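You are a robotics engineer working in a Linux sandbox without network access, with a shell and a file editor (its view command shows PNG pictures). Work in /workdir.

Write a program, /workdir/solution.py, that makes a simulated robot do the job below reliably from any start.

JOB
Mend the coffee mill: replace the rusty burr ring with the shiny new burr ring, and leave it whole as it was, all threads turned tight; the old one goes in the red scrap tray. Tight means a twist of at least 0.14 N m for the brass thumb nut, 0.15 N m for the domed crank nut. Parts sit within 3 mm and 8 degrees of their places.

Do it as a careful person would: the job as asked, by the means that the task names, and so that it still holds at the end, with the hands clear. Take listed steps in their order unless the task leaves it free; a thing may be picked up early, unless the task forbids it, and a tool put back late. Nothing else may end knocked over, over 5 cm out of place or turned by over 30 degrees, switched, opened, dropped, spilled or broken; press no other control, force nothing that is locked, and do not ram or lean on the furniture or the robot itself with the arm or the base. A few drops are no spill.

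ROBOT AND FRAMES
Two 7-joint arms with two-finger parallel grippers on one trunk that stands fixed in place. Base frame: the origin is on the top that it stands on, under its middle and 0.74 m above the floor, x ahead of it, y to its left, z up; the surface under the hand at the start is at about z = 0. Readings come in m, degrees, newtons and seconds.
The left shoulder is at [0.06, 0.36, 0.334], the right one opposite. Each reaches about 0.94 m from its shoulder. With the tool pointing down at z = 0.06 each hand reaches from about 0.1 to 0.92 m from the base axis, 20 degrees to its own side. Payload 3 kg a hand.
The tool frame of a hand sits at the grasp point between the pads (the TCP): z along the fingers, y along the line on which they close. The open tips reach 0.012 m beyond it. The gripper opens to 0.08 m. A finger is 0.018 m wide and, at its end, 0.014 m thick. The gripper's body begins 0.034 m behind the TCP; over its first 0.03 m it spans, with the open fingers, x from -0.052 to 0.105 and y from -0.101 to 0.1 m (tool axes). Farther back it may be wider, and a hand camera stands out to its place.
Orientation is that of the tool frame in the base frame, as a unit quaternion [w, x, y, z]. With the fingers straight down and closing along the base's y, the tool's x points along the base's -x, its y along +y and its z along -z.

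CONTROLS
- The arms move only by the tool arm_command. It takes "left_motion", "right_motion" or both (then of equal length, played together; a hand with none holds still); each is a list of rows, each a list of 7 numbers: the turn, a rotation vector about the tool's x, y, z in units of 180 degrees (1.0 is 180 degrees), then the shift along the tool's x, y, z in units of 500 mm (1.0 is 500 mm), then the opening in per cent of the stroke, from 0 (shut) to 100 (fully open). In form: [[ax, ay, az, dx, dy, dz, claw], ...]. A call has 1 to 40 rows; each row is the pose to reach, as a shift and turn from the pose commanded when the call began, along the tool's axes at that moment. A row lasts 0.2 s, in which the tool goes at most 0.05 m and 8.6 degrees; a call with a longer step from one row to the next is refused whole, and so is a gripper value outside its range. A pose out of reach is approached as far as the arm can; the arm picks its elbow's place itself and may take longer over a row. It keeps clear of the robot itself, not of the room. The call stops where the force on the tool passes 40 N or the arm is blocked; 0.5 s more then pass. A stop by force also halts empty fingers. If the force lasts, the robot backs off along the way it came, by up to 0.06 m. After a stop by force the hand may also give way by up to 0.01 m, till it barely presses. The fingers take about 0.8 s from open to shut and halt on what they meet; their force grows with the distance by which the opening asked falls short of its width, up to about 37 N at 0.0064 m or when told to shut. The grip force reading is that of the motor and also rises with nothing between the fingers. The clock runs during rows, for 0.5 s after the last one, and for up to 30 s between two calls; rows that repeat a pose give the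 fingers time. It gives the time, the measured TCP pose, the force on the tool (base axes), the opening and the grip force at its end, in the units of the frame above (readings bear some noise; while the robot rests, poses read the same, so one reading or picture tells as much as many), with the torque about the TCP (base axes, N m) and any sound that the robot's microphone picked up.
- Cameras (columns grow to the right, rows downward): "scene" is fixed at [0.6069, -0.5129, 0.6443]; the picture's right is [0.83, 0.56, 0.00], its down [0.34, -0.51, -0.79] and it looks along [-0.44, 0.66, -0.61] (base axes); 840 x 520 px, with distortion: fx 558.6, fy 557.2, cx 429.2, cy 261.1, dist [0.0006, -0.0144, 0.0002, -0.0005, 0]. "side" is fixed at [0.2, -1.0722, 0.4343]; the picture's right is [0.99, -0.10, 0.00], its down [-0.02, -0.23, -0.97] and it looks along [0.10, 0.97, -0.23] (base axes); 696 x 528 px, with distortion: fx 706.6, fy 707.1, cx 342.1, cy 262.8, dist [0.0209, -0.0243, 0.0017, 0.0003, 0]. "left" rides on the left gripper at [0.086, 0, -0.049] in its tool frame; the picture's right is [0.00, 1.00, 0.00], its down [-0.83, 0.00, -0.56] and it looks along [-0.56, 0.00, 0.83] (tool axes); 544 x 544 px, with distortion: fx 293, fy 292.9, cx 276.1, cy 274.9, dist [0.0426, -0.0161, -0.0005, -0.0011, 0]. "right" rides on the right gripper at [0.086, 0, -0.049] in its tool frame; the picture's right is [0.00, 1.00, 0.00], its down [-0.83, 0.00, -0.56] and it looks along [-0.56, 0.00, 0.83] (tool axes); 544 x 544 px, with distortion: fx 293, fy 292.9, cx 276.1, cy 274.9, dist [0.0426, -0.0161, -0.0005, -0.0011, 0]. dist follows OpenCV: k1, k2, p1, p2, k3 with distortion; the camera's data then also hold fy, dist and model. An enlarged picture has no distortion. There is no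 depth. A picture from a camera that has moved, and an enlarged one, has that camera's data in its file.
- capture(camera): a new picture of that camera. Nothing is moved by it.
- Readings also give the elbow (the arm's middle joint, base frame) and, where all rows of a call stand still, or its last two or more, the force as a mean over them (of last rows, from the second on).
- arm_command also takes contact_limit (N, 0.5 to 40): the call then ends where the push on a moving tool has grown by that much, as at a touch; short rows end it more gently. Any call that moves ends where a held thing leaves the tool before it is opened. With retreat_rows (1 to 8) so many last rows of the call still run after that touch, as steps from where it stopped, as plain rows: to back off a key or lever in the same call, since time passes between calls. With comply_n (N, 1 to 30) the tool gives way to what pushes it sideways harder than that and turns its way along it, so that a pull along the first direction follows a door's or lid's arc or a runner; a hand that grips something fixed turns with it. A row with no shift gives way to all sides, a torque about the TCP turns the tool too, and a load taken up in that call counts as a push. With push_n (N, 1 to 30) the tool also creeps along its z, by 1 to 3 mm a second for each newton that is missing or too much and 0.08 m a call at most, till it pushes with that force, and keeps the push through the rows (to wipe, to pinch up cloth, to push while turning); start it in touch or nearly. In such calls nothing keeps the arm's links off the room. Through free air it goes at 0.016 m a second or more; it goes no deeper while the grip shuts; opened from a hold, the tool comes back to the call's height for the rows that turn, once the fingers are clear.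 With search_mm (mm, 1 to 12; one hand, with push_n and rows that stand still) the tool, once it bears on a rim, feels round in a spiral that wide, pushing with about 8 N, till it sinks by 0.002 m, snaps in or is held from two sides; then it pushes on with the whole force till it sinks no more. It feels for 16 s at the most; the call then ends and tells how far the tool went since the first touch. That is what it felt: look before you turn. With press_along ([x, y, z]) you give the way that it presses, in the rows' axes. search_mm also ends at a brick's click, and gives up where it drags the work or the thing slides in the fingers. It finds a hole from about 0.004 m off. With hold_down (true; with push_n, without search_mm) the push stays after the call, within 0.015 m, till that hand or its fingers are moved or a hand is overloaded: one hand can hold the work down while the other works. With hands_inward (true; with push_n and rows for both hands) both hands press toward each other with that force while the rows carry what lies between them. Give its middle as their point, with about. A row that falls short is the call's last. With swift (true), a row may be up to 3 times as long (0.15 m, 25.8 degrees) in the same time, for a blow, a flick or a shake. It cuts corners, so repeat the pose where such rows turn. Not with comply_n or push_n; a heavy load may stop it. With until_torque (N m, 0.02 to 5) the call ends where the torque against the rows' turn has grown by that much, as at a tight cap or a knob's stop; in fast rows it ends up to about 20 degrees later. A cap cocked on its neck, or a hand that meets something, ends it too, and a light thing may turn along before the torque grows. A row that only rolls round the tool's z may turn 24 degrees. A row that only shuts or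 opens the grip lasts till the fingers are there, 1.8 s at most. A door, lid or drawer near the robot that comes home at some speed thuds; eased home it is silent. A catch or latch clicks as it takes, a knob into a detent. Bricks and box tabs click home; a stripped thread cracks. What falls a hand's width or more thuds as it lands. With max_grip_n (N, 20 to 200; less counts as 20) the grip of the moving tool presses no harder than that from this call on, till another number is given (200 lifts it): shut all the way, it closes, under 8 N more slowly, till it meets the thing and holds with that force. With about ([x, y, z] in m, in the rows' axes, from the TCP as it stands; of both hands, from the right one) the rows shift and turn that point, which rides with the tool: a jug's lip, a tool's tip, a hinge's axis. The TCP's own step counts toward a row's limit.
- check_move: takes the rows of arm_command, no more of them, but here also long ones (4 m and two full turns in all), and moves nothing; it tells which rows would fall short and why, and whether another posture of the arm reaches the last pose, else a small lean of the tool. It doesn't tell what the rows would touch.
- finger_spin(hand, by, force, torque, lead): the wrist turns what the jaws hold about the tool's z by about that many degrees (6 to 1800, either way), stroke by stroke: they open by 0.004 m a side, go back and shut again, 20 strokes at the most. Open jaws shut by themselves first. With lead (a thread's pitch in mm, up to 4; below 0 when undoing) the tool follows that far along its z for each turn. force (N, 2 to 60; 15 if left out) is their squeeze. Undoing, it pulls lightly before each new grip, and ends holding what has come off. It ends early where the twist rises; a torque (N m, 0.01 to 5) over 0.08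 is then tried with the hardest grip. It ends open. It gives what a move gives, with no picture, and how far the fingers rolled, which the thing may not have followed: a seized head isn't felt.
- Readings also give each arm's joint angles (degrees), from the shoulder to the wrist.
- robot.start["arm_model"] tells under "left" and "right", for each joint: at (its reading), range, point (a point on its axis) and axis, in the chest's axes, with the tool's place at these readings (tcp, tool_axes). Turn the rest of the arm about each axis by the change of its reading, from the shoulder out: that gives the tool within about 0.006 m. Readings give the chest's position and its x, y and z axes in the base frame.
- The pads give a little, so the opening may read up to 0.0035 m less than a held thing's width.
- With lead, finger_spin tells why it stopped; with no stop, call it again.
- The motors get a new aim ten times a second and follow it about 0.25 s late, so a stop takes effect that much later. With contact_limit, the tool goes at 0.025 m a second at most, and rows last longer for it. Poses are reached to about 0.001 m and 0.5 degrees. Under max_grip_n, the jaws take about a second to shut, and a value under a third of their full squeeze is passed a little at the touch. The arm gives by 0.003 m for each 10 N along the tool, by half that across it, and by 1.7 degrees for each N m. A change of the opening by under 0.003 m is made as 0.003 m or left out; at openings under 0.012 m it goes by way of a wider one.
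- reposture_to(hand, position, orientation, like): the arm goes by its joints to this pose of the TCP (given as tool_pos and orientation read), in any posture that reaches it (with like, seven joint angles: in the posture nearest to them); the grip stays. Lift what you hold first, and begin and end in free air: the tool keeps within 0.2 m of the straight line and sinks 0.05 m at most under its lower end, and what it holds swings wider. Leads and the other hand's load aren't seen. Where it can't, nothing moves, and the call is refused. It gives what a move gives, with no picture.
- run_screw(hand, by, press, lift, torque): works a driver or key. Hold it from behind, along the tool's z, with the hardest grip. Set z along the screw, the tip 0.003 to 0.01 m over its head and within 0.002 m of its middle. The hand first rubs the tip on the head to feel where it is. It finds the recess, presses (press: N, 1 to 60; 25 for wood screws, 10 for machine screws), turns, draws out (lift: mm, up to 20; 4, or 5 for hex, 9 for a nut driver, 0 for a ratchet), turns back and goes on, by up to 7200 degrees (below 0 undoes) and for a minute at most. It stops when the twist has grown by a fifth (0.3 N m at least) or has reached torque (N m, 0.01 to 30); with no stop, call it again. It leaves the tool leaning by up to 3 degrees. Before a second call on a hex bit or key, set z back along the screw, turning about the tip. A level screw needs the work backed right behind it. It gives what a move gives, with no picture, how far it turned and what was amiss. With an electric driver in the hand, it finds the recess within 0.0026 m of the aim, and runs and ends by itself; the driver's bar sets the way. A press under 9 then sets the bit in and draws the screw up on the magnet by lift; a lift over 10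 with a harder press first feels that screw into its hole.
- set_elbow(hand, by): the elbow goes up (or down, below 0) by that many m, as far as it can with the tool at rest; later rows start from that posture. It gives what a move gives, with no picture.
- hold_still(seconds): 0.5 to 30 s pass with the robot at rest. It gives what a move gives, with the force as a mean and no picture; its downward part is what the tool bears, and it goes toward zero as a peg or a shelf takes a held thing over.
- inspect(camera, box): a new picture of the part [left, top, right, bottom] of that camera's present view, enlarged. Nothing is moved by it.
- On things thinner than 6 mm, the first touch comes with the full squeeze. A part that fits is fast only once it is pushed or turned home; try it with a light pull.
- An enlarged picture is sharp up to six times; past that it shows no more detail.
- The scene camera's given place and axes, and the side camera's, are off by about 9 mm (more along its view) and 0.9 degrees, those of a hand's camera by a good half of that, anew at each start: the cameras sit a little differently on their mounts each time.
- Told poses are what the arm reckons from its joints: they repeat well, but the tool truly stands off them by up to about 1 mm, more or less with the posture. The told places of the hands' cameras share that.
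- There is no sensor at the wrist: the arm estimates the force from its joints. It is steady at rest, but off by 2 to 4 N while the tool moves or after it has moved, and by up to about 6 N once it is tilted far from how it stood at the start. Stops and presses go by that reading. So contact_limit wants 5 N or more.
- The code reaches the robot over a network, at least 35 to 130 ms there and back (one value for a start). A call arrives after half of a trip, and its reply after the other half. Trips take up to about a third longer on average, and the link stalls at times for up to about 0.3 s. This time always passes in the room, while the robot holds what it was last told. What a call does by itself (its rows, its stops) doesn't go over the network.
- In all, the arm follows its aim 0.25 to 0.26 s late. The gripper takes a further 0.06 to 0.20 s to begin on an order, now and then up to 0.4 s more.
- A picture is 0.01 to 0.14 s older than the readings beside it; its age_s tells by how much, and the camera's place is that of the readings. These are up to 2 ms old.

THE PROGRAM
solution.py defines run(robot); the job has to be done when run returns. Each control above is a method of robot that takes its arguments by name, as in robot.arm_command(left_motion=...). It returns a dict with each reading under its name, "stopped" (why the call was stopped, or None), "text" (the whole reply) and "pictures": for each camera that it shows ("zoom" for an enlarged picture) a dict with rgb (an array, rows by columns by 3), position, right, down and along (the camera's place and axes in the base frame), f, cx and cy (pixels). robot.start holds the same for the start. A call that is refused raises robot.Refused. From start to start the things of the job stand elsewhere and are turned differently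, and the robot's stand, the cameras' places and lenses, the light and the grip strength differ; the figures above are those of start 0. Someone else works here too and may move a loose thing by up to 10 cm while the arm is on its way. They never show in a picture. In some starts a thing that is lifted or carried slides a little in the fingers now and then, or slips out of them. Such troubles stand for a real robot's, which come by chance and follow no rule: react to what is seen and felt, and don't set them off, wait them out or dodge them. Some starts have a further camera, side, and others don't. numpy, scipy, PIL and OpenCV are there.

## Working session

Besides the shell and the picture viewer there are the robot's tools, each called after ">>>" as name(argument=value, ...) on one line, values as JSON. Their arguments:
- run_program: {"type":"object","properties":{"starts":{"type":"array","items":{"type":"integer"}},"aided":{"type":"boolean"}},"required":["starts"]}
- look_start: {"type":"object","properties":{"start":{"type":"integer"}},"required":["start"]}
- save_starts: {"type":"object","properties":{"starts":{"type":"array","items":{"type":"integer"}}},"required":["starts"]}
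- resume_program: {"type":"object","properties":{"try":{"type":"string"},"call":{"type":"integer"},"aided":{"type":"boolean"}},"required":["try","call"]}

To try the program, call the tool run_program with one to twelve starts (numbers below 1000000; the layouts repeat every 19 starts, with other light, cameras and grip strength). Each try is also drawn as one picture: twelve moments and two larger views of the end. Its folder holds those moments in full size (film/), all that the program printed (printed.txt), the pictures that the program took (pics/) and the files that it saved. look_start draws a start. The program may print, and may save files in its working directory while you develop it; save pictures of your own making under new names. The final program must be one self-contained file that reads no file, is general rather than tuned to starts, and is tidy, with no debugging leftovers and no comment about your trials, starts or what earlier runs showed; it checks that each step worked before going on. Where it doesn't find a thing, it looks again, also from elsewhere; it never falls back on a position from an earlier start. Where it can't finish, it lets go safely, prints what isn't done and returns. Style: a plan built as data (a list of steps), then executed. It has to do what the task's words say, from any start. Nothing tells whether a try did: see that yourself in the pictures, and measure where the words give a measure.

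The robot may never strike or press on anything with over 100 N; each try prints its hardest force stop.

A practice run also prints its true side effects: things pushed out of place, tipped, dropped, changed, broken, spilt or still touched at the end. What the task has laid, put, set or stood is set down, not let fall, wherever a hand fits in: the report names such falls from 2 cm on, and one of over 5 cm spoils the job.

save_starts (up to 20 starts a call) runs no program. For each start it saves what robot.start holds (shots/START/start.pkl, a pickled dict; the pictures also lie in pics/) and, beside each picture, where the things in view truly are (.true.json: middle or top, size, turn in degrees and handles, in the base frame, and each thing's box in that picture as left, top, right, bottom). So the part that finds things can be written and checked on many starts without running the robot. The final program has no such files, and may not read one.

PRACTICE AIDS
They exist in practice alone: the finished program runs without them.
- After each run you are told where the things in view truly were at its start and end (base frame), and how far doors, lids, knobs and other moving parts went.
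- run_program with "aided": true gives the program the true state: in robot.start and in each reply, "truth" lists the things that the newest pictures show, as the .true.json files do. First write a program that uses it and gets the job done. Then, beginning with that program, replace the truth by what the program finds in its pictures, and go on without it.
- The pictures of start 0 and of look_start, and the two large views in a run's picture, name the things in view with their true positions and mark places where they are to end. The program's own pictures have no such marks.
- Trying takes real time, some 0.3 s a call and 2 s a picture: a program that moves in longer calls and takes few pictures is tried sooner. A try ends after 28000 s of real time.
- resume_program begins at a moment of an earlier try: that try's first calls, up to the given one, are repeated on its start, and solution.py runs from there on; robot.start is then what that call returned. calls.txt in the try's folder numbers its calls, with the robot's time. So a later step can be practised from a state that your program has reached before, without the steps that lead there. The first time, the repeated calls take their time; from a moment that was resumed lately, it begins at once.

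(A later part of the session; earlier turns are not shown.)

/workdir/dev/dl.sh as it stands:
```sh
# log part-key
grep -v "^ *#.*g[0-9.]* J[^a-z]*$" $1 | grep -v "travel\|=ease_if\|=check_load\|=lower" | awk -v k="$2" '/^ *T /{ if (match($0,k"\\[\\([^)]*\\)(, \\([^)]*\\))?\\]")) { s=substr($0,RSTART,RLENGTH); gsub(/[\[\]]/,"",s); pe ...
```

```bash
cd /workdir; awk '/STEP refit second/{f=1} f' runs/058_start72/log.txt | grep -v "^ *#.*inspect" | sed -E 's/ J\[[^]]*\]//; s/; the commanded pose.*//' | grep -v "=ease_if" | cut -c1-190 | awk '/^ *T /{ if (match($0,/thumb\[[^]]*\][^]]*\][^]]*\]/)) print "        T " substr($0,RSTART,RLENGTH); next } {print}' | head -110
```

```text
STEP refit second thumb nut call 462 t933.8
  =ease_of_taking second thumb nut 1 grips 1.99 0
  pick_up second thumb nut 
  travel  merit 1.99 to (0.2683,0.0169,0.2600|-30.2,180.0) end (0.2683,0.0169,0.2600|-90.2,180.0) q[ 60. -14.   1. 146.   0.  48. -89.]
    #463 t936.7 Rrep0 p[0.2683, 0.0165, 0.26] F[0.9, 1.1, 0.2] Tz-0.13 w0.0297 g0.1  
    #464 t937.5 Rarm1 p[0.2678, 0.0169, 0.26] F[1.2, 1.2, 0.3] Tz-0.15 w0.0297 g0.1  
    #466 t938.5 Rarm1 p[0.2678, 0.0169, 0.2599] F[1.1, 1.3, 0.3] Tz-0.13 w0.0386 g0.0  
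    #467 t940.2 Rarm6 p[0.2682, 0.0169, 0.0737] F[0.0, -0.3, -0.1] Tz-0.08 w0.0386 g0.1  
    #469 t941.6 Rarm4 p[0.2685, 0.0166, 0.0736] F[0.2, -0.3, -0.5] Tz0.01 w0.0386 g0.2  
  =best_match second thumb nut (0.2681,0.0165,0.0000|89.8,0.0) ([468, 470], 0.59) was (0.2683,0.0169,0.0000|89.8,0.0)
    #471 t942.6 Rarm1 p[0.2686, 0.0167, 0.0737] F[0.2, -0.3, -0.5] Tz0.01 w0.0386 g0.1  
    #472 t943.4 Rarm1 p[0.2686, 0.0167, 0.0737] F[0.3, -0.4, -0.5] Tz0.0 w0.0386 g0.1  
    #473 t946.5 Rarm13 p[0.268, 0.0168, 0.0131] F[-0.4, -1.0, 1.4] Tz0.01 w0.0386 g0.0  
    #474 t947.7 Rarm1 p[0.268, 0.0168, 0.0131] F[-0.4, -1.1, 1.4] Tz0.0 w0.0208 g34.1  
        T thumb[([0.11, 0.138, 0.103], -73.0, 0), ([0.268, 0.016, 0.008], -40.0, 0)]
  =check_load  second thumb nut fresh inside [ 0.3 -0.  -0.4][0. 0. 0.] seen [-0.9  0.3 -0.8][ 0.1 -0.8  0.1] ([475], 0.73)
    #476 t949.3 Rarm3 p[0.268, 0.0162, 0.0433] F[0.4, 0.4, -1.2] Tz-0.2 w0.0208 g33.7  
        T thumb[([0.11, 0.138, 0.103], -73.0, 0), ([0.268, 0.015, 0.038], -40.0, 0)]
  insert second thumb nut 
  travel  merit 1.98 to (0.1625,0.1805,0.2600|-33.6,180.0) end (0.2154,0.2232,0.1140|171.4,180.0) q[ 78.   5.   1. 123.  -0.  51. -67.]
    #477 t950.1 Rarm1 p[0.2679, 0.0163, 0.0733] F[-0.3, 0.7, -1.0] Tz-0.04 w0.0208 g34.0  
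        T thumb[([0.11, 0.138, 0.103], -73.0, 0), ([0.268, 0.015, 0.068], -40.0, 0)]
    #478 t951.6 Rarm5 p[0.2677, 0.0163, 0.2602] F[1.1, 1.3, -1.7] Tz-0.19 w0.0208 g34.2  
        T thumb[([0.11, 0.138, 0.103], -73.0, 0), ([0.268, 0.016, 0.255], -40.0, 0)]
    #479 t953.1 Rrep0 p[0.2218, 0.1125, 0.2652] F[-0.5, 0.9, -0.3] Tz-0.03 w0.0 g26.1 stopped (right hand): the held thing left the tool
        T thumb[([0.11, 0.138, 0.103], -73.0, 0), ([0.359, 0.088, 0.008], -167.0, 180)]
PRINT screw on the second thumb nut: the right arm was stopped: stopped (right hand): the held thing left the tool
  recover  
    #480 t953.9 Rarm1 p[0.2239, 0.1112, 0.2657] F[-0.3, 0.5, 0.1] Tz-0.11 w0.0 g26.3  
    #481 t955.6 Rarm6 p[0.2236, 0.1109, 0.2859] F[0.6, 1.5, -1.8] Tz-0.23 w0.0 g26.2  
STEP refit second thumb nut call 481 t955.6
  find second thumb nut 
  hunt second thumb nut 
  travel  merit 1.64 to (0.1425,0.1458,0.3150|-120.0,180.0) end (0.1825,0.1458,0.3150|-60.0,180.0) q[ 78.  -5.   2. 127.   0.  58.  21.]
    #482 t958.5 Rrep0 p[0.1427, 0.1458, 0.3154] F[0.4, 0.0, -0.1] Tz-0.21 w0.0 g26.7  
    #483 t959.3 Rarm1 p[0.1427, 0.1458, 0.3156] F[0.6, 0.0, -0.2] Tz-0.2 w0.0 g25.9  
    #485 t960.9 Rarm1 p[0.1427, 0.1458, 0.3155] F[0.6, 0.0, -0.2] Tz-0.21 w0.0799 g0.1  
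    #486 t961.8 Rarm2 p[0.1427, 0.1458, 0.3155] F[0.6, 0.0, -0.2] Tz-0.21 w0.0799 g0.0  
    #488 t964.2 Rarm9 p[0.1821, 0.1455, 0.3155] F[-0.8, 0.6, 0.6] Tz0.11 w0.0799 g0.0  
  =locate second thumb nut at [0.163 0.18  0.11 ] (0.2154,0.2171,0.1050|170.5,91.7) mid [0.2234 0.2162 0.1048] ([487, 489], np.float64(0.3)) 10s
  travel  merit 1.99 to (0.1641,0.0070,0.2600|-120.0,180.0) end (0.3281,0.0509,0.2600|-30.0,180.0) q[ 75. -24.  -1. 155.  -1.  49.  15.]
    #490 t976.2 Rrep0 p[0.1642, 0.0072, 0.2598] F[0.9, 1.2, 0.4] Tz0.01 w0.0799 g0.0  
    #491 t976.9 Rarm1 p[0.1642, 0.0071, 0.2598] F[1.1, 0.7, 0.1] Tz0.1 w0.0799 g0.1  
    #493 t977.7 Rarm1 p[0.1642, 0.0071, 0.2597] F[1.0, 0.7, 0.1] Tz0.11 w0.0799 g0.0  
    #494 t978.7 Rarm2 p[0.1642, 0.0071, 0.2597] F[1.1, 0.7, 0.1] Tz0.11 w0.0799 g0.1  
    #496 t981.9 Rarm13 p[0.328, 0.051, 0.2603] F[-1.2, 0.5, -0.7] Tz-0.19 w0.0799 g0.0  
  =locate second thumb nut at [0.224 0.111 0.   ] (0.2108,0.0953,0.0043|90.2,50.9) mid [0.2109 0.1015 0.0094] ([495, 497], np.float64(0.14)) 6s
  travel  merit 1.97 to (0.2832,0.1213,0.4600|-170.0,158.0) end (0.2832,0.1213,0.4600|-170.0,158.0) q[59.  4. -1. 94. 16. 97. 48.]
    #498 t992.5 Rrep0 p[0.2837, 0.1211, 0.4601] F[0.4, 0.2, 1.0] Tz-0.17 w0.0799 g0.1  
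    #499 t993.2 Rarm1 p[0.2837, 0.1211, 0.46] F[0.4, 0.2, 0.8] Tz-0.19 w0.0799 g0.0  
    #501 t994.0 Rarm1 p[0.2837, 0.1211, 0.4601] F[0.4, 0.2, 0.9] Tz-0.2 w0.0799 g0.0  
  travel  merit 1.98 to (0.3291,-0.1396,0.4600|-170.0,158.0) end (0.3291,-0.1396,0.4600|-170.0,158.0) q[ 35. -25.  -1. 123.   9. 102.  24.]
    #503 t995.9 Rrep0 p[0.329, -0.1401, 0.4603] F[1.8, 0.4, 1.3] Tz-0.04 w0.0799 g0.0  
    #504 t996.7 Rarm1 p[0.329, -0.1399, 0.4603] F[1.5, 0.6, 1.0] Tz-0.1 w0.0799 g0.1  
    #506 t997.5 Rarm1 p[0.329, -0.1399, 0.4602] F[1.5, 0.7, 1.1] Tz-0.08 w0.0799 g0.0  
  travel  merit 1.95 to (0.3291,0.2004,0.4600|-170.0,158.0) end (0.3291,0.2004,0.4600|-170.0,158.0) q[ 61.  23.  -3.  67.  18. 104.  50.]
    #508 t999.9 Rrep0 p[0.3288, 0.2011, 0.4603] F[1.8, -2.0, 1.3] Tz-0.17 w0.0799 g0.0  
    #509 t1000.7 Rarm1 p[0.3291, 0.2007, 0.4605] F[1.8, -2.0, 1.3] Tz-0.15 w0.0799 g0.0  
    #511 t1001.5 Rarm1 p[0.3291, 0.2006, 0.4605] F[1.8, -2.0, 1.3] Tz-0.17 w0.0799 g0.0  
  =guesses second thumb nut ['(0.3560,0.0880,0.0000|0.0,0.0)', '(0.7680,-0.5320,0.0000|0.0,0.0)', '(0.7640,0.4200,0.0000|0.0,0.0)']
  travel  merit 1.99 to (0.2360,0.0880,0.2600|180.0,180.0) end (0.3560,-0.0320,0.2600|-90.0,180.0) q[ 68.  -6.   1. 137.   0.  49.  68.]
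    #513 t1004.6 Rrep0 p[0.2359, 0.0882, 0.2602] F[-0.7, 0.7, -0.3] Tz-0.11 w0.0799 g0.0  
    #514 t1005.3 Rarm1 p[0.2358, 0.0883, 0.2601] F[-0.6, 0.7, -0.4] Tz-0.12 w0.0799 g0.2  
    #516 t1006.1 Rarm1 p[0.2358, 0.0882, 0.2601] F[-0.6, 0.7, -0.4] Tz-0.11 w0.0799 g0.2  
    #517 t1007.1 Rarm2 p[0.2358, 0.0882, 0.2601] F[-0.7, 0.6, -0.4] Tz-0.12 w0.0799 g0.1  
    #519 t1010.3 Rarm13 p[0.3561, -0.0319, 0.2599] F[0.9, 1.8, 1.3] Tz-0.22 w0.0799 g0.2  
  =locate second thumb nut at [0.356 0.088 0.   ] (0.3589,0.0882,0.0154|-178.0,179.5) mid [0.3589 0.0883 0.0074] ([518, 520], np.float64(0.79)) 8s
  shift second thumb nut 
  =ease_of_taking second thumb nut 144 grips 1.37 0
  pick_up second thumb nut 
  travel  merit 1.37 to (0.3589,0.0884,0.2600|-88.0,138.0) end (0.3589,0.0884,0.2600|-88.0,138.0) q[ 62.  26.   3.  94. -19.  99. -24.]
    #521 t1021.0 Rrep0 p[0.3587, 0.088, 0.2603] F[0.0, -1.6, 1.0] Tz-0.19 w0.0799 g0.0  
    #522 t1021.7 Rarm1 p[0.3587, 0.0879, 0.2602] F[0.0, -1.6, 1.0] Tz-0.18 w0.0799 g0.1  
    #524 t1023.1 Rarm1 p[0.3587, 0.0879, 0.2602] F[0.0, -1.5, 1.0] Tz-0.18 w0.0396 g0.2  
    #525 t1024.9 Rarm6 p[0.3586, 0.0889, 0.0749] F[0.5, -1.3, 1.7] Tz0.05 w0.0396 g0.1  
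  =best_match second thumb nut (0.3582,0.0887,0.0154|-178.7,179.5) ([526], 0.86) was (0.3589,0.0882,0.0154|-178.0,179.5)
    #527 t1025.9 Rarm1 p[0.3585, 0.0891, 0.0754] F[0.5, -0.9, 1.9] Tz-0.09 w0.0396 g0.0  
    #528 t1026.7 Rarm1 p[0.3585, 0.089, 0.0753] F[0.6, -0.9, 1.8] Tz-0.08 w0.0396 g0.0  
    #529 t1029.8 Rarm13 p[0.3578, 0.0892, 0.0155] F[0.9, 0.6, 1.6] Tz0.08 w0.0396 g0.0  
    #530 t1031.1 Rarm1 p[0.3579, 0.0893, 0.0156] F[1.0, 0.7, 1.6] Tz0.1 w0.0208 g34.9  
        T thumb[([0.11, 0.138, 0.103], -73.0, 0), ([0.358, 0.088, 0.008], -166.0, 180)]
  =check_load  second thumb nut fresh inside [0.2 0.  0.6][0. 0. 0.] seen [ 0.4  0.3 -0.8][-0.1  0.6  0.1] ([531], 0.82)
    #532 t1032.7 Rarm3 p[0.3584, 0.0887, 0.0452] F[1.5, 0.5, 0.4] Tz-0.26 w0.0208 g33.6  
        T thumb[([0.11, 0.138, 0.103], -73.0, 0), ([0.359, 0.087, 0.038], -166.0, 180)]
  park  
  travel  merit 1.91 to (0.3640,0.1048,0.2600|-90.0,156.0) end (0.3640,0.1048,0.0201|-90.0,156.0) q[ 61.   0.  -5. 136.  30.  27. -59.]
    #533 t1033.5 Rarm1 p[0.3578, 0.0877, 0.075] F[0.3, -0.1, 0.9] Tz-0.11 w0.0208 g33.9  
        T thumb[([0.11, 0.138, 0.103], -73.0, 0), ([0.358, 0.086, 0.068], -166.0, 180)]
    #534 t1035.1 Rarm5 p[0.358, 0.0884, 0.2601] F[0.6, 1.2, 1.6] Tz-0.09 w0.0208 g34.0  
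        T thumb[([0.11, 0.138, 0.103], -73.0, 0), ([0.359, 0.087, 0.252], -166.0, 180)]
    #535 t1037.8 Rrep0 p[0.364, 0.1049, 0.2598] F[-0.5, 0.7, -1.8] Tz-0.12 w0.0205 g34.2  
        T thumb[([0.11, 0.138, 0.103], -73.0, 0), ([0.364, 0.111, 0.256], -175.0, 114)]
    #536 t1038.5 Rarm1 p[0.3637, 0.1051, 0.2597] F[-0.4, 0.7, -1.7] Tz-0.11 w0.0205 g34.0  
  =check_load  second thumb nut  inside [0.2 0.  0.5][0. 0. 0.] seen [ 0.4  0.3 -0.8][-0.1  0.9  0.2] ([538], 0.84)
    #539 t1040.5 Rarm5 p[0.3641, 0.1049, 0.0769] F[0.7, 0.7, -1.6] Tz0.06 w0.0208 g33.9  
        T thumb[([0.11, 0.138, 0.103], -73.0, 0), ([0.364, 0.111, 0.073], -175.0, 114)]
    #540 t1042.9 Rarm9 p[0.3642, 0.1049, 0.0355] F[-0.4, 0.7, -0.2] Tz-0.15 w0.0205 g34.0  
        T thumb[([0.11, 0.138, 0.103], -73.0, 0), ([0.364, 0.111, 0.032], -175.0, 114)]
    #541 t1045.6 Rarm11 p[0.3639, 0.1051, 0.0173] F[2.1, 0.1, -0.2] Tz0.16 w0.0205 g33.9  
        T thumb[([0.11, 0.138, 0.103], -73.0, 0), ([0.364, 0.112, 0.013], -175.0, 114)]
  =lower  err [-0.1  0.3 -0.8] F[ 2.1  0.1 -0.2] second thumb nut
    #542 t1046.6 Rarm1 p[0.3639, 0.1051, 0.0172] F[2.1, 0.2, 0.2] Tz0.15 w0.0356 g0.2  
        T thumb[([0.11, 0.138, 0.103], -73.0, 0), ([0.369, 0.106, 0.011], 178.0, 90)]
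  find second thumb nut 
  hunt second thumb nut 
  travel  merit 1.99 to (0.2439,0.1123,0.2600|180.0,180.0) end (0.3639,-0.0077,0.2600|-90.0,180.0) q[ 68.  -2.   1. 132.   0.  50.  69.]
    #543 t1047.7 Rarm2 p[0.3635, 0.1044, 0.0767] F[0.3, 0.0, -1.0] Tz0.02 w0.0356 g0.0  
    #544 t1049.2 Rarm5 p[0.3637, 0.1048, 0.2601] F[-0.4, -1.0, -2.1] Tz-0.29 w0.0356 g0.1  
    #545 t1053.0 Rrep0 p[0.2435, 0.1121, 0.2596] F[1.5, 1.2, 0.3] Tz-0.11 w0.0356 g0.1  
    #546 t1053.8 Rarm1 p[0.2437, 0.1121, 0.2598] F[1.5, 1.2, 0.3] Tz-0.11 w0.0356 g0.0  
```

```bash
cd /workdir; ls dev; wc -l dev/a[0-9]*_*.py; cat dev/mk.sh; cat /tmp/t1.py
```

```text
a1_frames.py
a2_shapes.py
a3_sight.py
a4_search.py
a5_reach.py
a6_arm.py
a7_things.py
a8_worker.py
a9_mender.py
ana.py
brief.sh
dbg.py
dl.sh
drop.py
droptest.sh
ed.py
lib0.py
mk.sh
mkx.sh
mock.py
mockall.sh
mont.py
nut.sh
p1_geom.py
p2_arm.py
planmap.py
reachscan.py
res.py
sl.sh
slides.py
tw.py
v.py
vlib.py
x_lib.py
x_s3.py
  107 dev/a1_frames.py
  137 dev/a2_shapes.py
  152 dev/a3_sight.py
   97 dev/a4_search.py
  169 dev/a5_reach.py
  114 dev/a6_arm.py
  122 dev/a7_things.py
  364 dev/a8_worker.py
  650 dev/a9_mender.py
 1912 total
#!/bin/bash
cd /workdir; cat dev/a[0-9]*_*.py > /tmp/final.py
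if [ "$1" = final ]; then cp /tmp/final.py solution.py; else cat /tmp/final.py dev/dbg.py $1 > solution.py; fi; python3 -m py_compile solution.py; wc -l solution.py
import os
os.environ['OMP_NUM_THREADS']='1'
exec(open('/workdir/dev/vlib.py').read())
D,view=load_run('/workdir/runs/053_start68')
ST=pickle.load(open('/workdir/runs/053_start68/state_23.pkl','rb'))
m=[m for m in D['matches'] if m['kind']=='locate'][-1]
F=Mender.__new__(Mender); F.scene=S=scene_of(m); F.load=None
ch=Chain(ST['model'],'right'); F.planner=Planner(ch); F.planner.mind(Chain(ST['model'],'left'),np.radians([-140,25,0,50,0,95,0]))
t=S.things[m['name']]; t.pose=Pose(*m['pose']); t.known=True
print((S.mill.pose.inv()@t.pose).p)
G=makeshift_grips(t)
for dz in (0,0.003):
  for gap in (0.018,0.009):
    res=[]
    for g in G:
        d=(t.pose@g.hold).raised(dz); B=hand_balls(g.width+gap); dist=S.bulk(t).distance(d.out(B[:,:3]))-B[:,3]
        res.append((round(dist.min()*1000,1),round(d.tilt),round(d.yaw),B[dist.argmin()].round(3).tolist()))
    print(dz,gap,sorted(res,reverse=True)[:4])
t0=time.time(); print(F.ease_of_taking(t,G),time.time()-t0)
r=F.routes(table_options(t.pose,t.kind.spins,G),widest_opening(G),[t]); print([(round(x.merit,2),round(x.path[-2].tilt),round(x.path[-2].yaw)) for x in r[:5]])
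```

```bash
cd /workdir; cat dev/a9_mender.py
```

```text
# ---------------------------------------------------------------- handling the parts

# (drawback, turn of the hand for a second look) and (drawback, sideways shift at the top of the way in)
SIDE_LOOKS = ((0, 60), (0.02, -60), (0.3, 0))
SLANTS = [(1 + reach, reach * heading(way)) for reach in (0.09, 0.18) for way in range(0, 360, 45)]
TILTS = (-24, -12, 0, 15, 30, 42)
OVER_SPINDLE, CLEAR_OF_CUP = 0.2, 0.047
STROKE_GAP, RELEASE_GAP, APPROACH_GAP = 0.009, 0.014, 0.018
TABLE_MIDDLE = vec(0.33, -0.02)
TWIST_MARGIN = 1.3
AWKWARD = 0.3
# For a part in the fingers: how far a picture may shift and turn it, and how much of that is taken for noise (the yaw's in m at its rim)
JUST_GRIPPED = np.array([[0.002, 0.0005, 0.001, 0.01, 0.15, 0.03], [0.0015, 1, 0.002, 1, 0.025, 1]])
CARRIED = np.array([[0, 0.0005, 0.004, 0.01, 0.15, 0.03], [0, 1, 0, 1, 0.04, 0.0015]])

# How the hand meets a seat: the part's pose there, its grip, the poses to look from and the sweep of a stroke
Visit = namedtuple('Visit', 'seat grip looks sweep')


def upright(pose):
    return pose.tilt > 170


def table_options(place, spins, grips):
    """Ways to a loose part at a place; the choice is (spin, grip, looks)."""
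    options = []
    for grip in grips:
        for spin in spins if grip.fits else (0,):
            down = place.spun(spin) @ grip.hold
            top, hover = down.at_height(TRAVEL_HEIGHT), down.raised(HOVER)
            for drawback, side in SIDE_LOOKS if upright(down) else [(0.1, 0)]:
                looks = [hover.spun(side)] * bool(side) + [hover]
                options.append((drawback + grip.drawback, [top.spun(side), *looks, down, top], (spin, grip, looks)))
            options += [(drawback + grip.drawback, [top.shifted(slant), hover, down], (spin, grip, [hover]))
                        for drawback, slant in SLANTS * (not on_mill(down.p))]
    return options


def above_seat(part, down):
    """The tool pose over `down` at which a part is clear of the mill."""
    return down.at_height(max(OVER_SPINDLE, down.p[2] + part.kind.entry + 0.01))


def attitude(part, inside):
    """The most upright pose in which a hand that holds a part like this can put it on the table."""
    poses = [part.laid(R).raised(gap) for R in [np.eye(3)] + [tool(0 * UP, 0, tilt).R @ inside.R for tilt in TILTS]
             for gap in (0, 0.002, 0.004)]
    return min(poses, key=lambda pose: round(pose.tilt) + 360 * (not clears_ground(pose @ inside.inv())))


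def makeshift_grips(part):
    """Grips on a part as it lies, good for carrying it only; from the best of them it can be stood up."""
    pose, (_, handle, point), grips = part.pose, part.kind.fallen, []
    shape, handle, point = part.kind.shape.placed(pose), pose.out(handle.corners), pose.out(point)
    ground = shape.corners[:, 2].min()
    point[2] = max(point[2] + 0.004, ground + 0.016, handle[:, 2].max() - 0.022) + 0.005 * on_mill(point)
    yaws = (bearing(pose.R[:, 2]) if 20 < pose.tilt < 160 else pose.yaw) + np.arange(0, 360, 15)
    across = np.array([(handle - point) @ heading(yaw + 90) for yaw in yaws])
    widths = np.ptp(across, axis=1)
    steady = (widths < np.minimum(np.roll(widths, 1), np.roll(widths, -1)) + 0.0005) & (widths < 0.068)
    for i, tilt in product(np.flatnonzero(steady), (0, 42) if settled(pose) else TILTS):
        down = tool(point + (across[i].min() + widths[i] / 2) * heading(yaws[i] + 90), yaws[i], tilt)
        balls = hand_balls(widths[i] + APPROACH_GAP)
        if clears_ground(down, ground) and (shape.distance(down.out(balls[:, :3])) > balls[:, 3]).all():
            left = attitude(part, down.inv() @ pose).tilt
            grips.append(Grip(pose.inv() @ down, widths[i], 0.1 + 0.5 * (left > max(30, pose.tilt - 61)) + left / 300, False))
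    return grips


def widest_opening(grips):
    return min(max((grip.width for grip in grips), default=0) + APPROACH_GAP, FULL_OPENING)


class Handler(Finder):
    """Takes parts up, turns nuts and puts parts down."""

    def mill_options(self, part, grips, undoing, sweep=0):
        """Ways to a part's seat; the choice is a visit with the seat in the mill's frame."""
        mill, thread, options = self.scene.mill.pose, part.kind.thread, []
        turns = [(spin, sweep) for spin in part.kind.spins]
        if thread:
            turns = [(low, high - low) if undoing else (high, low - high) for low, high in thread.sectors]
        widest = max(abs(sweep) for _, sweep in turns)
        for (spin, sweep), grip in product(turns, grips):
            seat = (part.seat @ part.askew).spun(spin)
            down = mill @ seat.raised(thread.floor if thread else 0) @ grip.hold
            top, over = above_seat(part, down), Pose(mill.p + TRAVEL_HEIGHT * UP, down.R)
            way_out = [pose.spun(sweep) for pose in [down] + [top, over] * undoing]
            cramped = 0.9 * (1 - abs(sweep) / widest) + 0.8 * (abs(sweep) < 30) if thread else 0
            for drawback, side in SIDE_LOOKS if upright(down) else [(0, 0)]:
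                looks = [over.spun(side)] * bool(side) + [over]
                options.append((drawback + grip.drawback + cramped, [*looks, top, down, *way_out], Visit(seat, grip, looks, sweep)))
        return options

    def visit(self, part, grips, undoing, sweep=0):
        """Measures where the mill is, and goes over a part's seat."""
        mill = self.scene.mill
        try:
            visit = self.begin(self.mill_options(part, grips, undoing, sweep), grips[0].width, [mill]).choice
        except NoWay:
            self.scene.awkward_yaws.append(mill.pose.yaw)
            raise
        self.measure(mill, visit.looks)
        visit = visit._replace(seat=mill.pose @ visit.seat)
        if self.load:
            self.check_load()
        hold = self.load.inside.inv() if self.load else visit.grip.hold
        self.arm.insist(self.arm.go(above_seat(part, visit.seat @ hold)))
        return visit

    # ---- the fingers

    def holds(self, grip):
        width = self.arm.width
        return abs(width - grip.width) < 0.003 if grip.fits else 0.6 * grip.width < width < grip.width + 0.008

    def insist_on_load(self):
        if not self.holds(self.load.grip):
            raise Trouble(f'the {self.load.part.name} is not held as it was')

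    def close_on(self, part, grip, pose):
        """Goes down round a part that has this pose and shuts the fingers on it."""
        arm, down = self.arm, pose @ grip.hold
        opening = grip.width + (STROKE_GAP if part.fitted and part.kind.thread else APPROACH_GAP)
        arm.insist(arm.go(down.at_height(max(arm.aim.p[2], down.p[2])), opening))
        arm.insist(arm.go(down.raised(min(HOVER, arm.aim.p[2] - down.p[2]))))
        arm.insist(arm.go(down, shift=0.005, rest=1, contact_limit=12))
        arm.insist(arm.grip(0))
        if not self.holds(grip):
            part.known = False
            raise Trouble(f'the fingers missed the {part.name}')

    def take_up(self, part, grip, pose):
        """Notes that the part, which has this pose, is now in the fingers."""
        inside = Pose((self.arm.pose.inv() @ pose).p, grip.hold.inv().R)
        inside.p[1] = grip.hold.inv().p[1]
        part.pose, part.fitted, part.rise, part.askew, part.met = None, False, 0.0, SQUARELY, True
        self.load = Load(part, grip, inside, inside)
        self.check_load(JUST_GRIPPED)

    def check_load(self, play=CARRIED):
        """Looks at the held part, and allows for how it has slid or tipped in the fingers."""
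        arm, (part, grip, inside, seen), (freedom, noise) = self.arm, self.load, play
        self.insist_on_load()
        view = arm.look((arm.pose @ inside).out(part.middle), 1.7 * part.radius + 0.03)
        pivot = standing(view.tool.p, bearing(view.tool.R[:, 1]) - 90)
        level = pivot.inv() @ view.tool
        shape, things = part.kind.shape.placed(level @ seen), self.scene.bulk()
        starts = [pivot.nudged([0, 0, -sunk, 0, tip, 0])
                  for sunk in np.arange(-0.001, 0.016, 0.002) for tip in ((-0.09, 0, 0.09) if part.radius > 0.04 else (0,))]
        found, support = max((match([view], shape, start, freedom, 0.003, things) for start in starts),
                             key=lambda fit: fit[1] - 8 * abs(fit[0].p[2] - pivot.p[2]))
        change = pivot.inv() @ found
        if support > GOOD_MATCH:
            twist, noise = np.r_[change.p, rotvec(change.R)], np.r_[noise[:5], noise[5] / part.radius]
            sure = SQUARELY.nudged(twist * np.maximum(1 - noise ** 2 / (twist ** 2 + 1e-12), 0))
            self.load = Load(part, grip, level.inv() @ sure @ level @ inside, level.inv() @ change @ level @ seen)

    def distrust_grip(self):
        """Marks the present grip as good for carrying only."""
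        self.load = self.load._replace(grip=self.load.grip._replace(width=self.arm.width, fits=False))

    def shortfall(self, pose):
        """How far above a pose the held part stands."""
        return (self.arm.pose @ self.load.inside).p[2] - pose.p[2]

    def lower(self, pose):
        """Lowers the held part slowly to a pose, or till it bears on something."""
        arm, goal = self.arm, (pose @ self.load.inside.inv()).raised(-0.001)
        for limit in (9, 12):
            arm.go(goal, shift=0.0018, rest=1, contact_limit=limit)
            self.insist_on_load()
            if not arm.stopped or self.shortfall(pose) < 0.0015 or arm.force[2] > 7:
                break

    def let_go(self, gap):
        (part, grip, inside, _), self.load = self.load, None
        part.pose, part.known, part.astray = self.arm.pose @ inside, grip.fits, not grip.fits
        self.arm.grip(max(grip.width, self.arm.width) + gap)

    # ---- threads

    def on_axis(self, nut, start):
        """Where a stroke begins: on the axis that the hand is aimed along now, at the nut's present height."""
        return start.raised(nut.lift).shifted((self.arm.aim.p - start.p) * [1, 1, 0])

    def stroke(self, nut, now, start, steps):
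        """Rows that open the fingers, go back to start, shut, and turn the nut by these steps."""
        gap, begin = nut.kind.grips[0].width + STROKE_GAP, self.on_axis(nut, start)
        nut.rise = float(np.clip(nut.rise + PITCH * sum(steps) / 360, 0, THREAD_LENGTH))
        return ([(pose, gap) for pose in [now] + between(now, begin, ROW_SHIFT, ROW_ROLL)] +
                [(begin.spun(angle), 0) for angle in np.cumsum([0] + steps)])

    def play_strokes(self, nut, rows):
        """Runs strokes, and gives way to the nut if it draws the hand sideways."""
        arm = self.arm
        if not (arm.play(rows) and self.holds(nut.kind.grips[0])):
            self.scene.awkward_yaws.append(self.scene.mill.pose.yaw)
            raise Trouble(f'the fingers lost the {nut.name}')
        drawn = (arm.pose.p - arm.aim.p) * [1, 1, 0]
        if np.linalg.norm(drawn) > 0.0015:
            arm.insist(arm.go(arm.aim.shifted(0.6 * drawn)))

    def spin(self, nut, start, sweep, turns):
        """Turns a free-running nut, stroke by stroke, and ends holding it."""
        arm, count = self.arm, int(np.ceil(abs(sweep) / ROW_ROLL))
        strokes, per_call = int(np.ceil(360 * turns / abs(sweep))), MAX_ROWS // (2 * count + 3)
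        for first in range(0, strokes, per_call):
            rows = []
            for _ in range(min(per_call, strokes - first)):
                rows += self.stroke(nut, rows[-1][0] if rows else arm.aim, start, [sweep / count] * count + [0])
            self.play_strokes(nut, rows)

    def unscrew(self, nut, start, sweep):
        """Undoes a nut till a light pull lifts it."""
        arm = self.arm
        for turns in [(THREAD_LENGTH - nut.rise) / PITCH + 0.6] + [0.7] * 4:
            self.spin(nut, start, sweep, turns)
            held = arm.aim
            arm.insist(arm.go(held.raised(0.004), shift=0.001, rest=2))
            if arm.sag > -0.002 and arm.force[2] > -7:
                return arm.insist(arm.go(held, rest=1))
            arm.insist(arm.go(held, shift=0.002))
        raise Trouble(f'the {nut.name} does not come off')

    def tighten(self, nut, start, sweep):
        """A slow stroke at the full squeeze, in which the pads slip once the nut is tight."""
        self.play_strokes(nut, self.stroke(nut, self.arm.aim, start, [-4.0] * int(min(abs(sweep), 44) / 4)))

    def screw_down(self, nut, start, sweep):
        """Runs a nut down its thread and tightens it till it withstands more than the twist that is asked for."""
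        arm, gap = self.arm, nut.kind.grips[0].width + STROKE_GAP
        arm.insist(arm.go(start.raised(nut.lift)))
        self.spin(nut, start, sweep, max(nut.rise / PITCH - 0.1, 0))
        for tries in range(12):
            for _ in range(2 if tries else 1):
                self.tighten(nut, start, sweep)
            middle = self.on_axis(nut, start).spun(np.clip(sweep / 2, -22, 0))
            arm.insist(arm.grip(gap) and arm.go(middle))
            tight = arm.resists(TWIST_MARGIN * nut.kind.thread.twist) or tries > 7 and 'no room' in (arm.stopped or '')
            arm.insist(arm.grip(gap) and arm.go(middle))
            if tight:
                self.tighten(nut, start, 20)
                return arm.insist(arm.grip(gap) and arm.go(self.on_axis(nut, start)))
        raise Trouble(f'the {nut.name} does not get tight')

    # ---- off the mill and onto it

    def take_off(self, part):
        arm = self.arm
        seat, grip, _, sweep = self.visit(part, part.kind.grips, True)
        self.close_on(part, grip, seat.raised(part.lift))
        if part.kind.thread:
            self.unscrew(part, seat @ grip.hold, sweep)
            seat = seat.shifted((arm.aim.p - seat.p) * [1, 1, 0])
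        self.take_up(part, grip, seat.spun(sweep).raised(part.rise))
        arm.insist(arm.go(arm.aim.raised(0.016), shift=0.002, contact_limit=14))
        arm.insist(arm.go(arm.aim.at_height(above_seat(part, seat @ grip.hold).p[2]), shift=0.008))

    def usable_grips(self, part):
        """The grips in which a part can be brought to its seat, each with its drawback there."""
        scene, grips = self.scene, []
        for grip in [grip for grip in part.kind.grips if grip.hold not in part.spurned] or part.kind.grips:
            routes = self.planner.routes(self.mill_options(part, [grip], False), hand_balls(grip.width),
                                         scene.bulk(part), scene.bulk(part, scene.mill))
            grips += [grip._replace(drawback=min(2 - route.merit, 0.7)) for route in routes[:1]]
        return grips or part.kind.grips

    def work_in(self, rest):
        """Brings the held part down to a pose; if it catches, it is felt in, or aimed afresh where it has turned in the fingers."""
        arm, play = self.arm, self.load.part.kind.play
        self.lower(rest)
        for tries_left in range(4, -1, -1):
            aimed = self.load.inside
            if self.shortfall(rest) > 0.0015:
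                arm.go(arm.aim, rest=4)
                self.check_load()
            if self.shortfall(rest) < play or not tries_left:
< truncated lines 281-351 >
...free_places(self, part):
        """Places on the bare table, handy for the arm and away from its edge and from other things, best first."""
        scene, cells = self.scene, np.dstack([PLAN_GRID, np.full(self.bare.shape, 0.015)])[::3, ::3]
        room = cv2.distanceTransform(self.bare.astype(np.uint8), cv2.DIST_L2, 5)[::3, ::3] * CELL
        off_robot = (self.planner.body + self.planner.own_pedestal + BACK_WALL).distance(cells)
        room, off_edge = np.minimum(room, off_robot - 0.08), np.minimum(inland(self.bare)[::3, ::3], off_robot)
        for thing in scene.loose:
            margin = 0.05 if thing in (scene.mill, scene.leaflet) or thing.kind is RING_KIND else 0.01
            room = np.minimum(room, solid(thing.pose.out(thing.kind.shape.corners)).distance(cells) - margin)
        hopper = scene.things['hopper']
        for kept in self.free_places(hopper)[:1] if hopper.fitted and part is not hopper else []:
            room = np.minimum(room, np.linalg.norm(cells - kept, axis=2) - hopper.radius - 0.01)
        reach = np.linalg.norm((cells - self.right.chain.shoulder)[..., :2], axis=2)
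        merit = (np.minimum(room - part.radius, 0.035) - 0.25 * np.maximum(np.abs(reach - 0.53) - 0.11, 0) -
                 0.2 * np.maximum(0.2 - off_edge, 0) - 0.06 * np.linalg.norm(cells - TABLE_MIDDLE, axis=2) - (room < part.radius - 0.02))
        places = []
        while len(places) < 8 and merit.max() > -0.5:
            places.append(cells[np.unravel_index(merit.argmax(), merit.shape)] * [1, 1, 0])
            merit[np.linalg.norm(cells - places[-1], axis=2) < 0.05] = -1
        return places

    def placings(self, places, step=0.05):
        """Options for putting the held part down with its middle at one of these points, each a step worse than the last."""
        part, grip, inside, _ = self.load
        laid, options = part.laid(np.eye(3)) if grip.fits else attitude(part, inside), []
        for (rank, point), yaw in product(enumerate(places), range(0, 360, 30)):
            place = standing(point, yaw) @ laid
            down = place @ inside.inv()
            handy = abs(wrap(down.yaw + 180 - bearing(point - self.arm.chain.shoulder) - 30))
            options += [(drawback + step * rank + 0.001 * handy,
                         [down.at_height(TRAVEL_HEIGHT).shifted(slant), down.raised(HOVER), down.raised(0.003)], place)
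                        for drawback, slant in [(0, 0 * UP)] + SLANTS * (rank == 0)]
        return options

    def set_down(self, options, tray=None):
        """Puts the held part down at the best of some (drawback, path, place) options, and sees how it stands."""
        arm, (part, grip, _, _) = self.arm, self.load
        _, path, _, place = self.begin(options, grip.width + RELEASE_GAP)
        if tray:
            self.measure(tray, [path[0].toward(path[1], 0.4)])
        self.check_load()
        goal = place @ self.load.inside.inv()
        arm.insist(arm.go(goal.raised(HOVER)))
        if arm.go(goal.raised(0.018), shift=0.005, contact_limit=10):
            self.lower(place.raised(0.001))
        if self.shortfall(place) > 0.003:
            self.check_load()
            self.lower(place.raised(0.001))
        if self.shortfall(place) > (0.006 if grip.fits else 0.025):
            self.bare &= np.linalg.norm(PLAN_GRID - place.p[:2], axis=2) > 0.02
            self.distrust_grip()
            raise Trouble(f'something is in the way under the {part.name}')
        self.let_go(RELEASE_GAP)
        if grip.fits:
            part.pose = standing(part.pose.p, part.pose.yaw).at_height(place.p[2])
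            self.measure(part, [arm.aim.raised(HOVER)])
        else:
            self.find(part)

    def park(self):
        """Puts the held part on the table; a ring is turned so that it can be taken again in a grip that fits the mill."""
        part, grip = self.load.part, self.load.grip
        options = self.placings(self.free_places(part))
        if part.kind is RING_KIND and not grip.fits and self.arm is self.right:
            things, grips = self.scene.bulk(), self.usable_grips(part)
            balls, ranked = hand_balls(widest_opening(grips)), []
            for drawback, path, place in [option for option in options if option[0] < 0.3]:
                ways = [way for way in table_options(righted(place), part.kind.spins, grips) if way[0] < 1]
                ranked += [(drawback - route.merit, path, place) for route in self.planner.routes(ways, balls, things, things)[:1]]
            options += ranked
        self.set_down(options)

    def hand_over(self):
        """Puts down what is held in a makeshift way or by the left hand, and makes the right arm the working one."""
        if self.load and (self.arm is self.left or not self.load.grip.fits):
            self.park()
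        if self.arm is self.left:
            self.change_arms()

    def shift(self, part):
        """Moves a part to a handy place and stands it more upright, with the left hand if the right can hardly get at it."""
        grips = makeshift_grips(part) + [grip._replace(drawback=0) for grip in part.kind.grips if settled(part.pose)]
        part.shifts += 1
        ease = self.ease_of_taking(part, grips)
        rival = self.ease_of_taking(part, grips, Planner(self.idle.chain)) if ease <= AWKWARD else HOPELESS
        if rival > HOPELESS and (ease == HOPELESS or (rival > ease + 0.15) == bool(part.shifts % 2)):
            self.change_arms()
            if self.arm.mount is NOMINAL_MOUNT:
                self.calibrate()
        self.pick_up(part, grips)
        self.park()
        self.hand_over()

    def fetch(self, part, grips):
        """Takes a part in one of these grips from wherever and however it lies, unless it turns out to be on the mill."""
        for _ in range(5):
            if not part.known:
                self.find(part)
            if part.fitted:
                return
            if settled(part.pose) and self.ease_of_taking(part, grips) > (AWKWARD if part.shifts < 3 else HOPELESS):
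                return self.pick_up(part, grips)
            self.shift(part)
        raise Trouble(f'the {part.name} can not be taken')


# ---------------------------------------------------------------- the steps of the job

SQUARE, AS_IT_STOOD, CREEP = 2.5, 15, 10
HANDY_MILL, COST_OF_TURNING = 1.0, 0.4


class Mender(Handler):
    """Each step goes on from whatever state its part is in, so that it can be tried again."""

    def get_ready(self):
        """Sees to it that the right arm is at work, that the mill's place is known and that no fallen part lies on it."""
        self.hand_over()
        if self.scene.first_yaw is not None and not self.scene.mill.known:
            self.find(self.scene.mill)
        for part in self.scene.parts:
            fallen = part.known and not part.fitted and not self.load and on_mill(part.pose.p)
            if fallen and part.shifts < 4 and self.ease_of_taking(part, makeshift_grips(part)) > AWKWARD:
                self.shift(part)

    def lay_aside(self, part):
        self.make_handy(part)
        if not (part.fitted or part.known or self.load):
            self.find(part)
        if part.fitted:
            self.take_off(part)
        if self.load:
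            self.park()

    def scrap(self, part):
        scene = self.scene
        if not (self.load and scene.tray.known):
            self.find(scene.tray)
        if not (part.fitted or self.load):
            self.find(part)
            if scene.in_tray(part.pose.out(part.middle)):
                return
            self.fetch(part, part.kind.grips)
        if part.fitted:
            self.take_off(part)
        self.set_down(self.placings([scene.tray.pose.out(vec(x, 0, TRAY_FLOOR)) for x in (0, 0.02, -0.02)], 0.6), scene.tray)

    def refit(self, part):
        thread = part.kind.thread
        self.make_handy(part)
        if not (part.fitted or self.load):
            self.fetch(part, self.usable_grips(part))
        if part.fitted and part.rise and not thread:
            self.take_off(part)
        if self.load:
            visit = self.insert(part)
        else:
            visit = self.visit(part, part.kind.grips, False)
            if thread:
                self.close_on(part, visit.grip, visit.seat.raised(part.lift))
        if thread:
            self.screw_down(part, visit.seat @ visit.grip.hold, visit.sweep)
        self.confirm(part, visit.looks[::-1])

    def square_up(self, crank, lead=0.0):
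        """Turns the crank by its knob to the middle of its play on the spindle, or `lead` degrees past that."""
        arm, mill, options = self.arm, self.scene.mill, []
        for grip, (drawback, side) in product(KNOB_GRIPS, SIDE_LOOKS):
            down = mill.pose @ crank.seat @ grip.hold
            looks = [Pose(mill.pose.p + TRAVEL_HEIGHT * UP, down.R).spun(spin) for spin in (side, 0)]
            options.append((drawback + grip.drawback, [*looks, down.at_height(TRAVEL_HEIGHT), down], (grip, looks)))
        grip, looks = self.begin(options, widest_opening(KNOB_GRIPS), [mill]).choice
        for _ in range(3):
            yaw = self.confirm(crank, looks).yaw
            if abs(yaw - lead) < SQUARE:
                return
            self.close_on(crank, grip, mill.pose @ crank.seat.spun(yaw))
            arm.insist(arm.go(mill.pose @ crank.seat.spun(lead) @ grip.hold, shift=0.001, rest=2))
            arm.insist(arm.grip(grip.width + APPROACH_GAP))
        raise Trouble(f'the {crank.name} does not stay square')

    def turn_mill(self, sweep):
        """Turns the whole mill on the table by its hopper; the hand has to turn farther, as the pads creep on the cup."""
        arm, mill, hopper, creep = self.arm, self.scene.mill, self.scene.things['hopper'], np.copysign(CREEP, sweep)
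        seat, grip, _, sweep = self.visit(hopper, hopper.kind.grips, True, sweep + creep)
        self.close_on(hopper, grip, seat)
        start = arm.aim
        done = arm.play([(pose, 0) for pose in between(start, start.spun(sweep), ROW_SHIFT, 4)])
        mill.pose, mill.known = mill.pose.spun(arm.pose.yaw - start.yaw - creep), False
        arm.insist(done and arm.grip(FULL_OPENING))
        self.find(mill)

    def ease_if_turned(self, sweep):
        """The merit of the worst way to the thumb nuts and the ring, were the mill turned by so much."""
        scene, mill = self.scene, self.scene.mill
        now, sides = mill.pose, np.concatenate([layer(rim(0.136, 0.136), z) for z in (0.005, 0.045, PLATE_TOP)])
        swept = np.array([now.spun(angle).out(sides) for angle in np.linspace(0, sweep, 10)])
        if sweep and self.in_the_way(mill).distance(swept).min() < 0.008:
            return HOPELESS
        mill.pose = now.spun(sweep)
        merits = [self.ease(self.mill_options(part, part.kind.grips, True), part.kind.grips[0].width, [mill])
                  for part in scene.parts if part.kind is THUMB_NUT_KIND or part.kind is RING_KIND]
        mill.pose = now
        return min(merits) - 0.5 * sum(abs(wrap(now.yaw + sweep - yaw)) < 15 for yaw in scene.awkward_yaws)

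    def make_handy(self, part):
        """Ahead of the work on a thumb nut, turns the mill if the hand has too little room as it stands."""
        for _ in range(3 if part.kind is THUMB_NUT_KIND and not self.load else 0):
            merits = {0: self.ease_if_turned(0)}
            if merits[0] < HANDY_MILL:
                merits.update({sweep: self.ease_if_turned(sweep) - COST_OF_TURNING - 0.001 * abs(sweep)
                               for sweep in range(-90, 91, 15) if sweep})
            sweep = max(merits, key=merits.get)
            if not sweep:
                return
            self.turn_mill(sweep)

    def turn_back(self):
        for _ in range(4):
            sweep = wrap(self.scene.first_yaw - self.scene.mill.pose.yaw)
            if abs(sweep) < AS_IT_STOOD:
                return
            self.turn_mill(sweep)
        raise Trouble('the mill does not turn')

    # ---- when a step has gone wrong

    def recover(self):
        """Finds out whether the fingers still hold their load, gets the hand up and looks at what stood near it."""
        arm, low = self.arm, self.arm.pose.p[2] < 0.13
        if self.load:
            arm.grip(0)
            part, grip, inside, _ = self.load
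            if arm.width < 0.6 * grip.width:
                part.pose, part.known, part.astray, self.load = arm.pose @ inside, False, True, None
            elif not self.holds(grip):
                self.distrust_grip()
        if not self.load and arm.width > 0.002:
            arm.grip(arm.width + STROKE_GAP)
        near = [thing for thing in self.scene.loose if low and thing.met and level_gap(thing.pose.p, arm.pose.p) < 0.15]
        arm.go(arm.aim.raised(0.02), shift=0.004)
        with suppress(Trouble):
            self.rise()
        for thing in near:
            with suppress(Trouble):
                self.find(thing)

    def withdraw(self):
        """Puts down what the fingers hold and lifts the hand clear."""
        for _ in range(4):
            try:
                if self.load:
                    self.park()
                return self.rise(0.36)
            except (Trouble, self.arm.robot.Refused):
                self.recover()


# ---------------------------------------------------------------- the plan

PLAN = [
    ('find the things', Mender.survey, None),
    ('take off the', Mender.lay_aside, 'domed nut'),
    ('take off the', Mender.lay_aside, 'crank'),
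    ('take off the', Mender.lay_aside, 'first thumb nut'),
    ('take off the', Mender.lay_aside, 'second thumb nut'),
    ('take off the', Mender.lay_aside, 'hopper'),
    ('scrap the', Mender.scrap, 'rusty burr ring'),
    ('fit the', Mender.refit, 'new burr ring'),
    ('fit the', Mender.refit, 'hopper'),
    ('screw on the', Mender.refit, 'first thumb nut'),
    ('screw on the', Mender.refit, 'second thumb nut'),
    ('stand the mill as it stood', Mender.turn_back, None),
    ('fit the', Mender.refit, 'crank'),
    ('screw on the', Mender.refit, 'domed nut'),
    ('turn back the', partial(Mender.square_up, lead=3), 'crank'),
    ('tighten the', Mender.refit, 'domed nut'),
    ('square up the', Mender.square_up, 'crank'),
    ('check on the', Mender.scrap, 'rusty burr ring'),
]
ATTEMPTS = 8


def run(robot):
    mender = Mender(robot)
    for index, (words, action, name) in enumerate(PLAN):
        for _ in range(ATTEMPTS):
            try:
                mender.get_ready()
                action(mender, *[mender.scene.things[name]] if name else [])
                break
            except (Trouble, robot.Refused) as trouble:
                print(f'{words} {name or ""}: {trouble}')
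                mender.recover()
        else:
            mender.withdraw()
            print('Not done:', '; '.join(f'{words} {name or ""}' for words, _, name in PLAN[index:]))
            return
    mender.withdraw()
    print('The mill is mended.')
```

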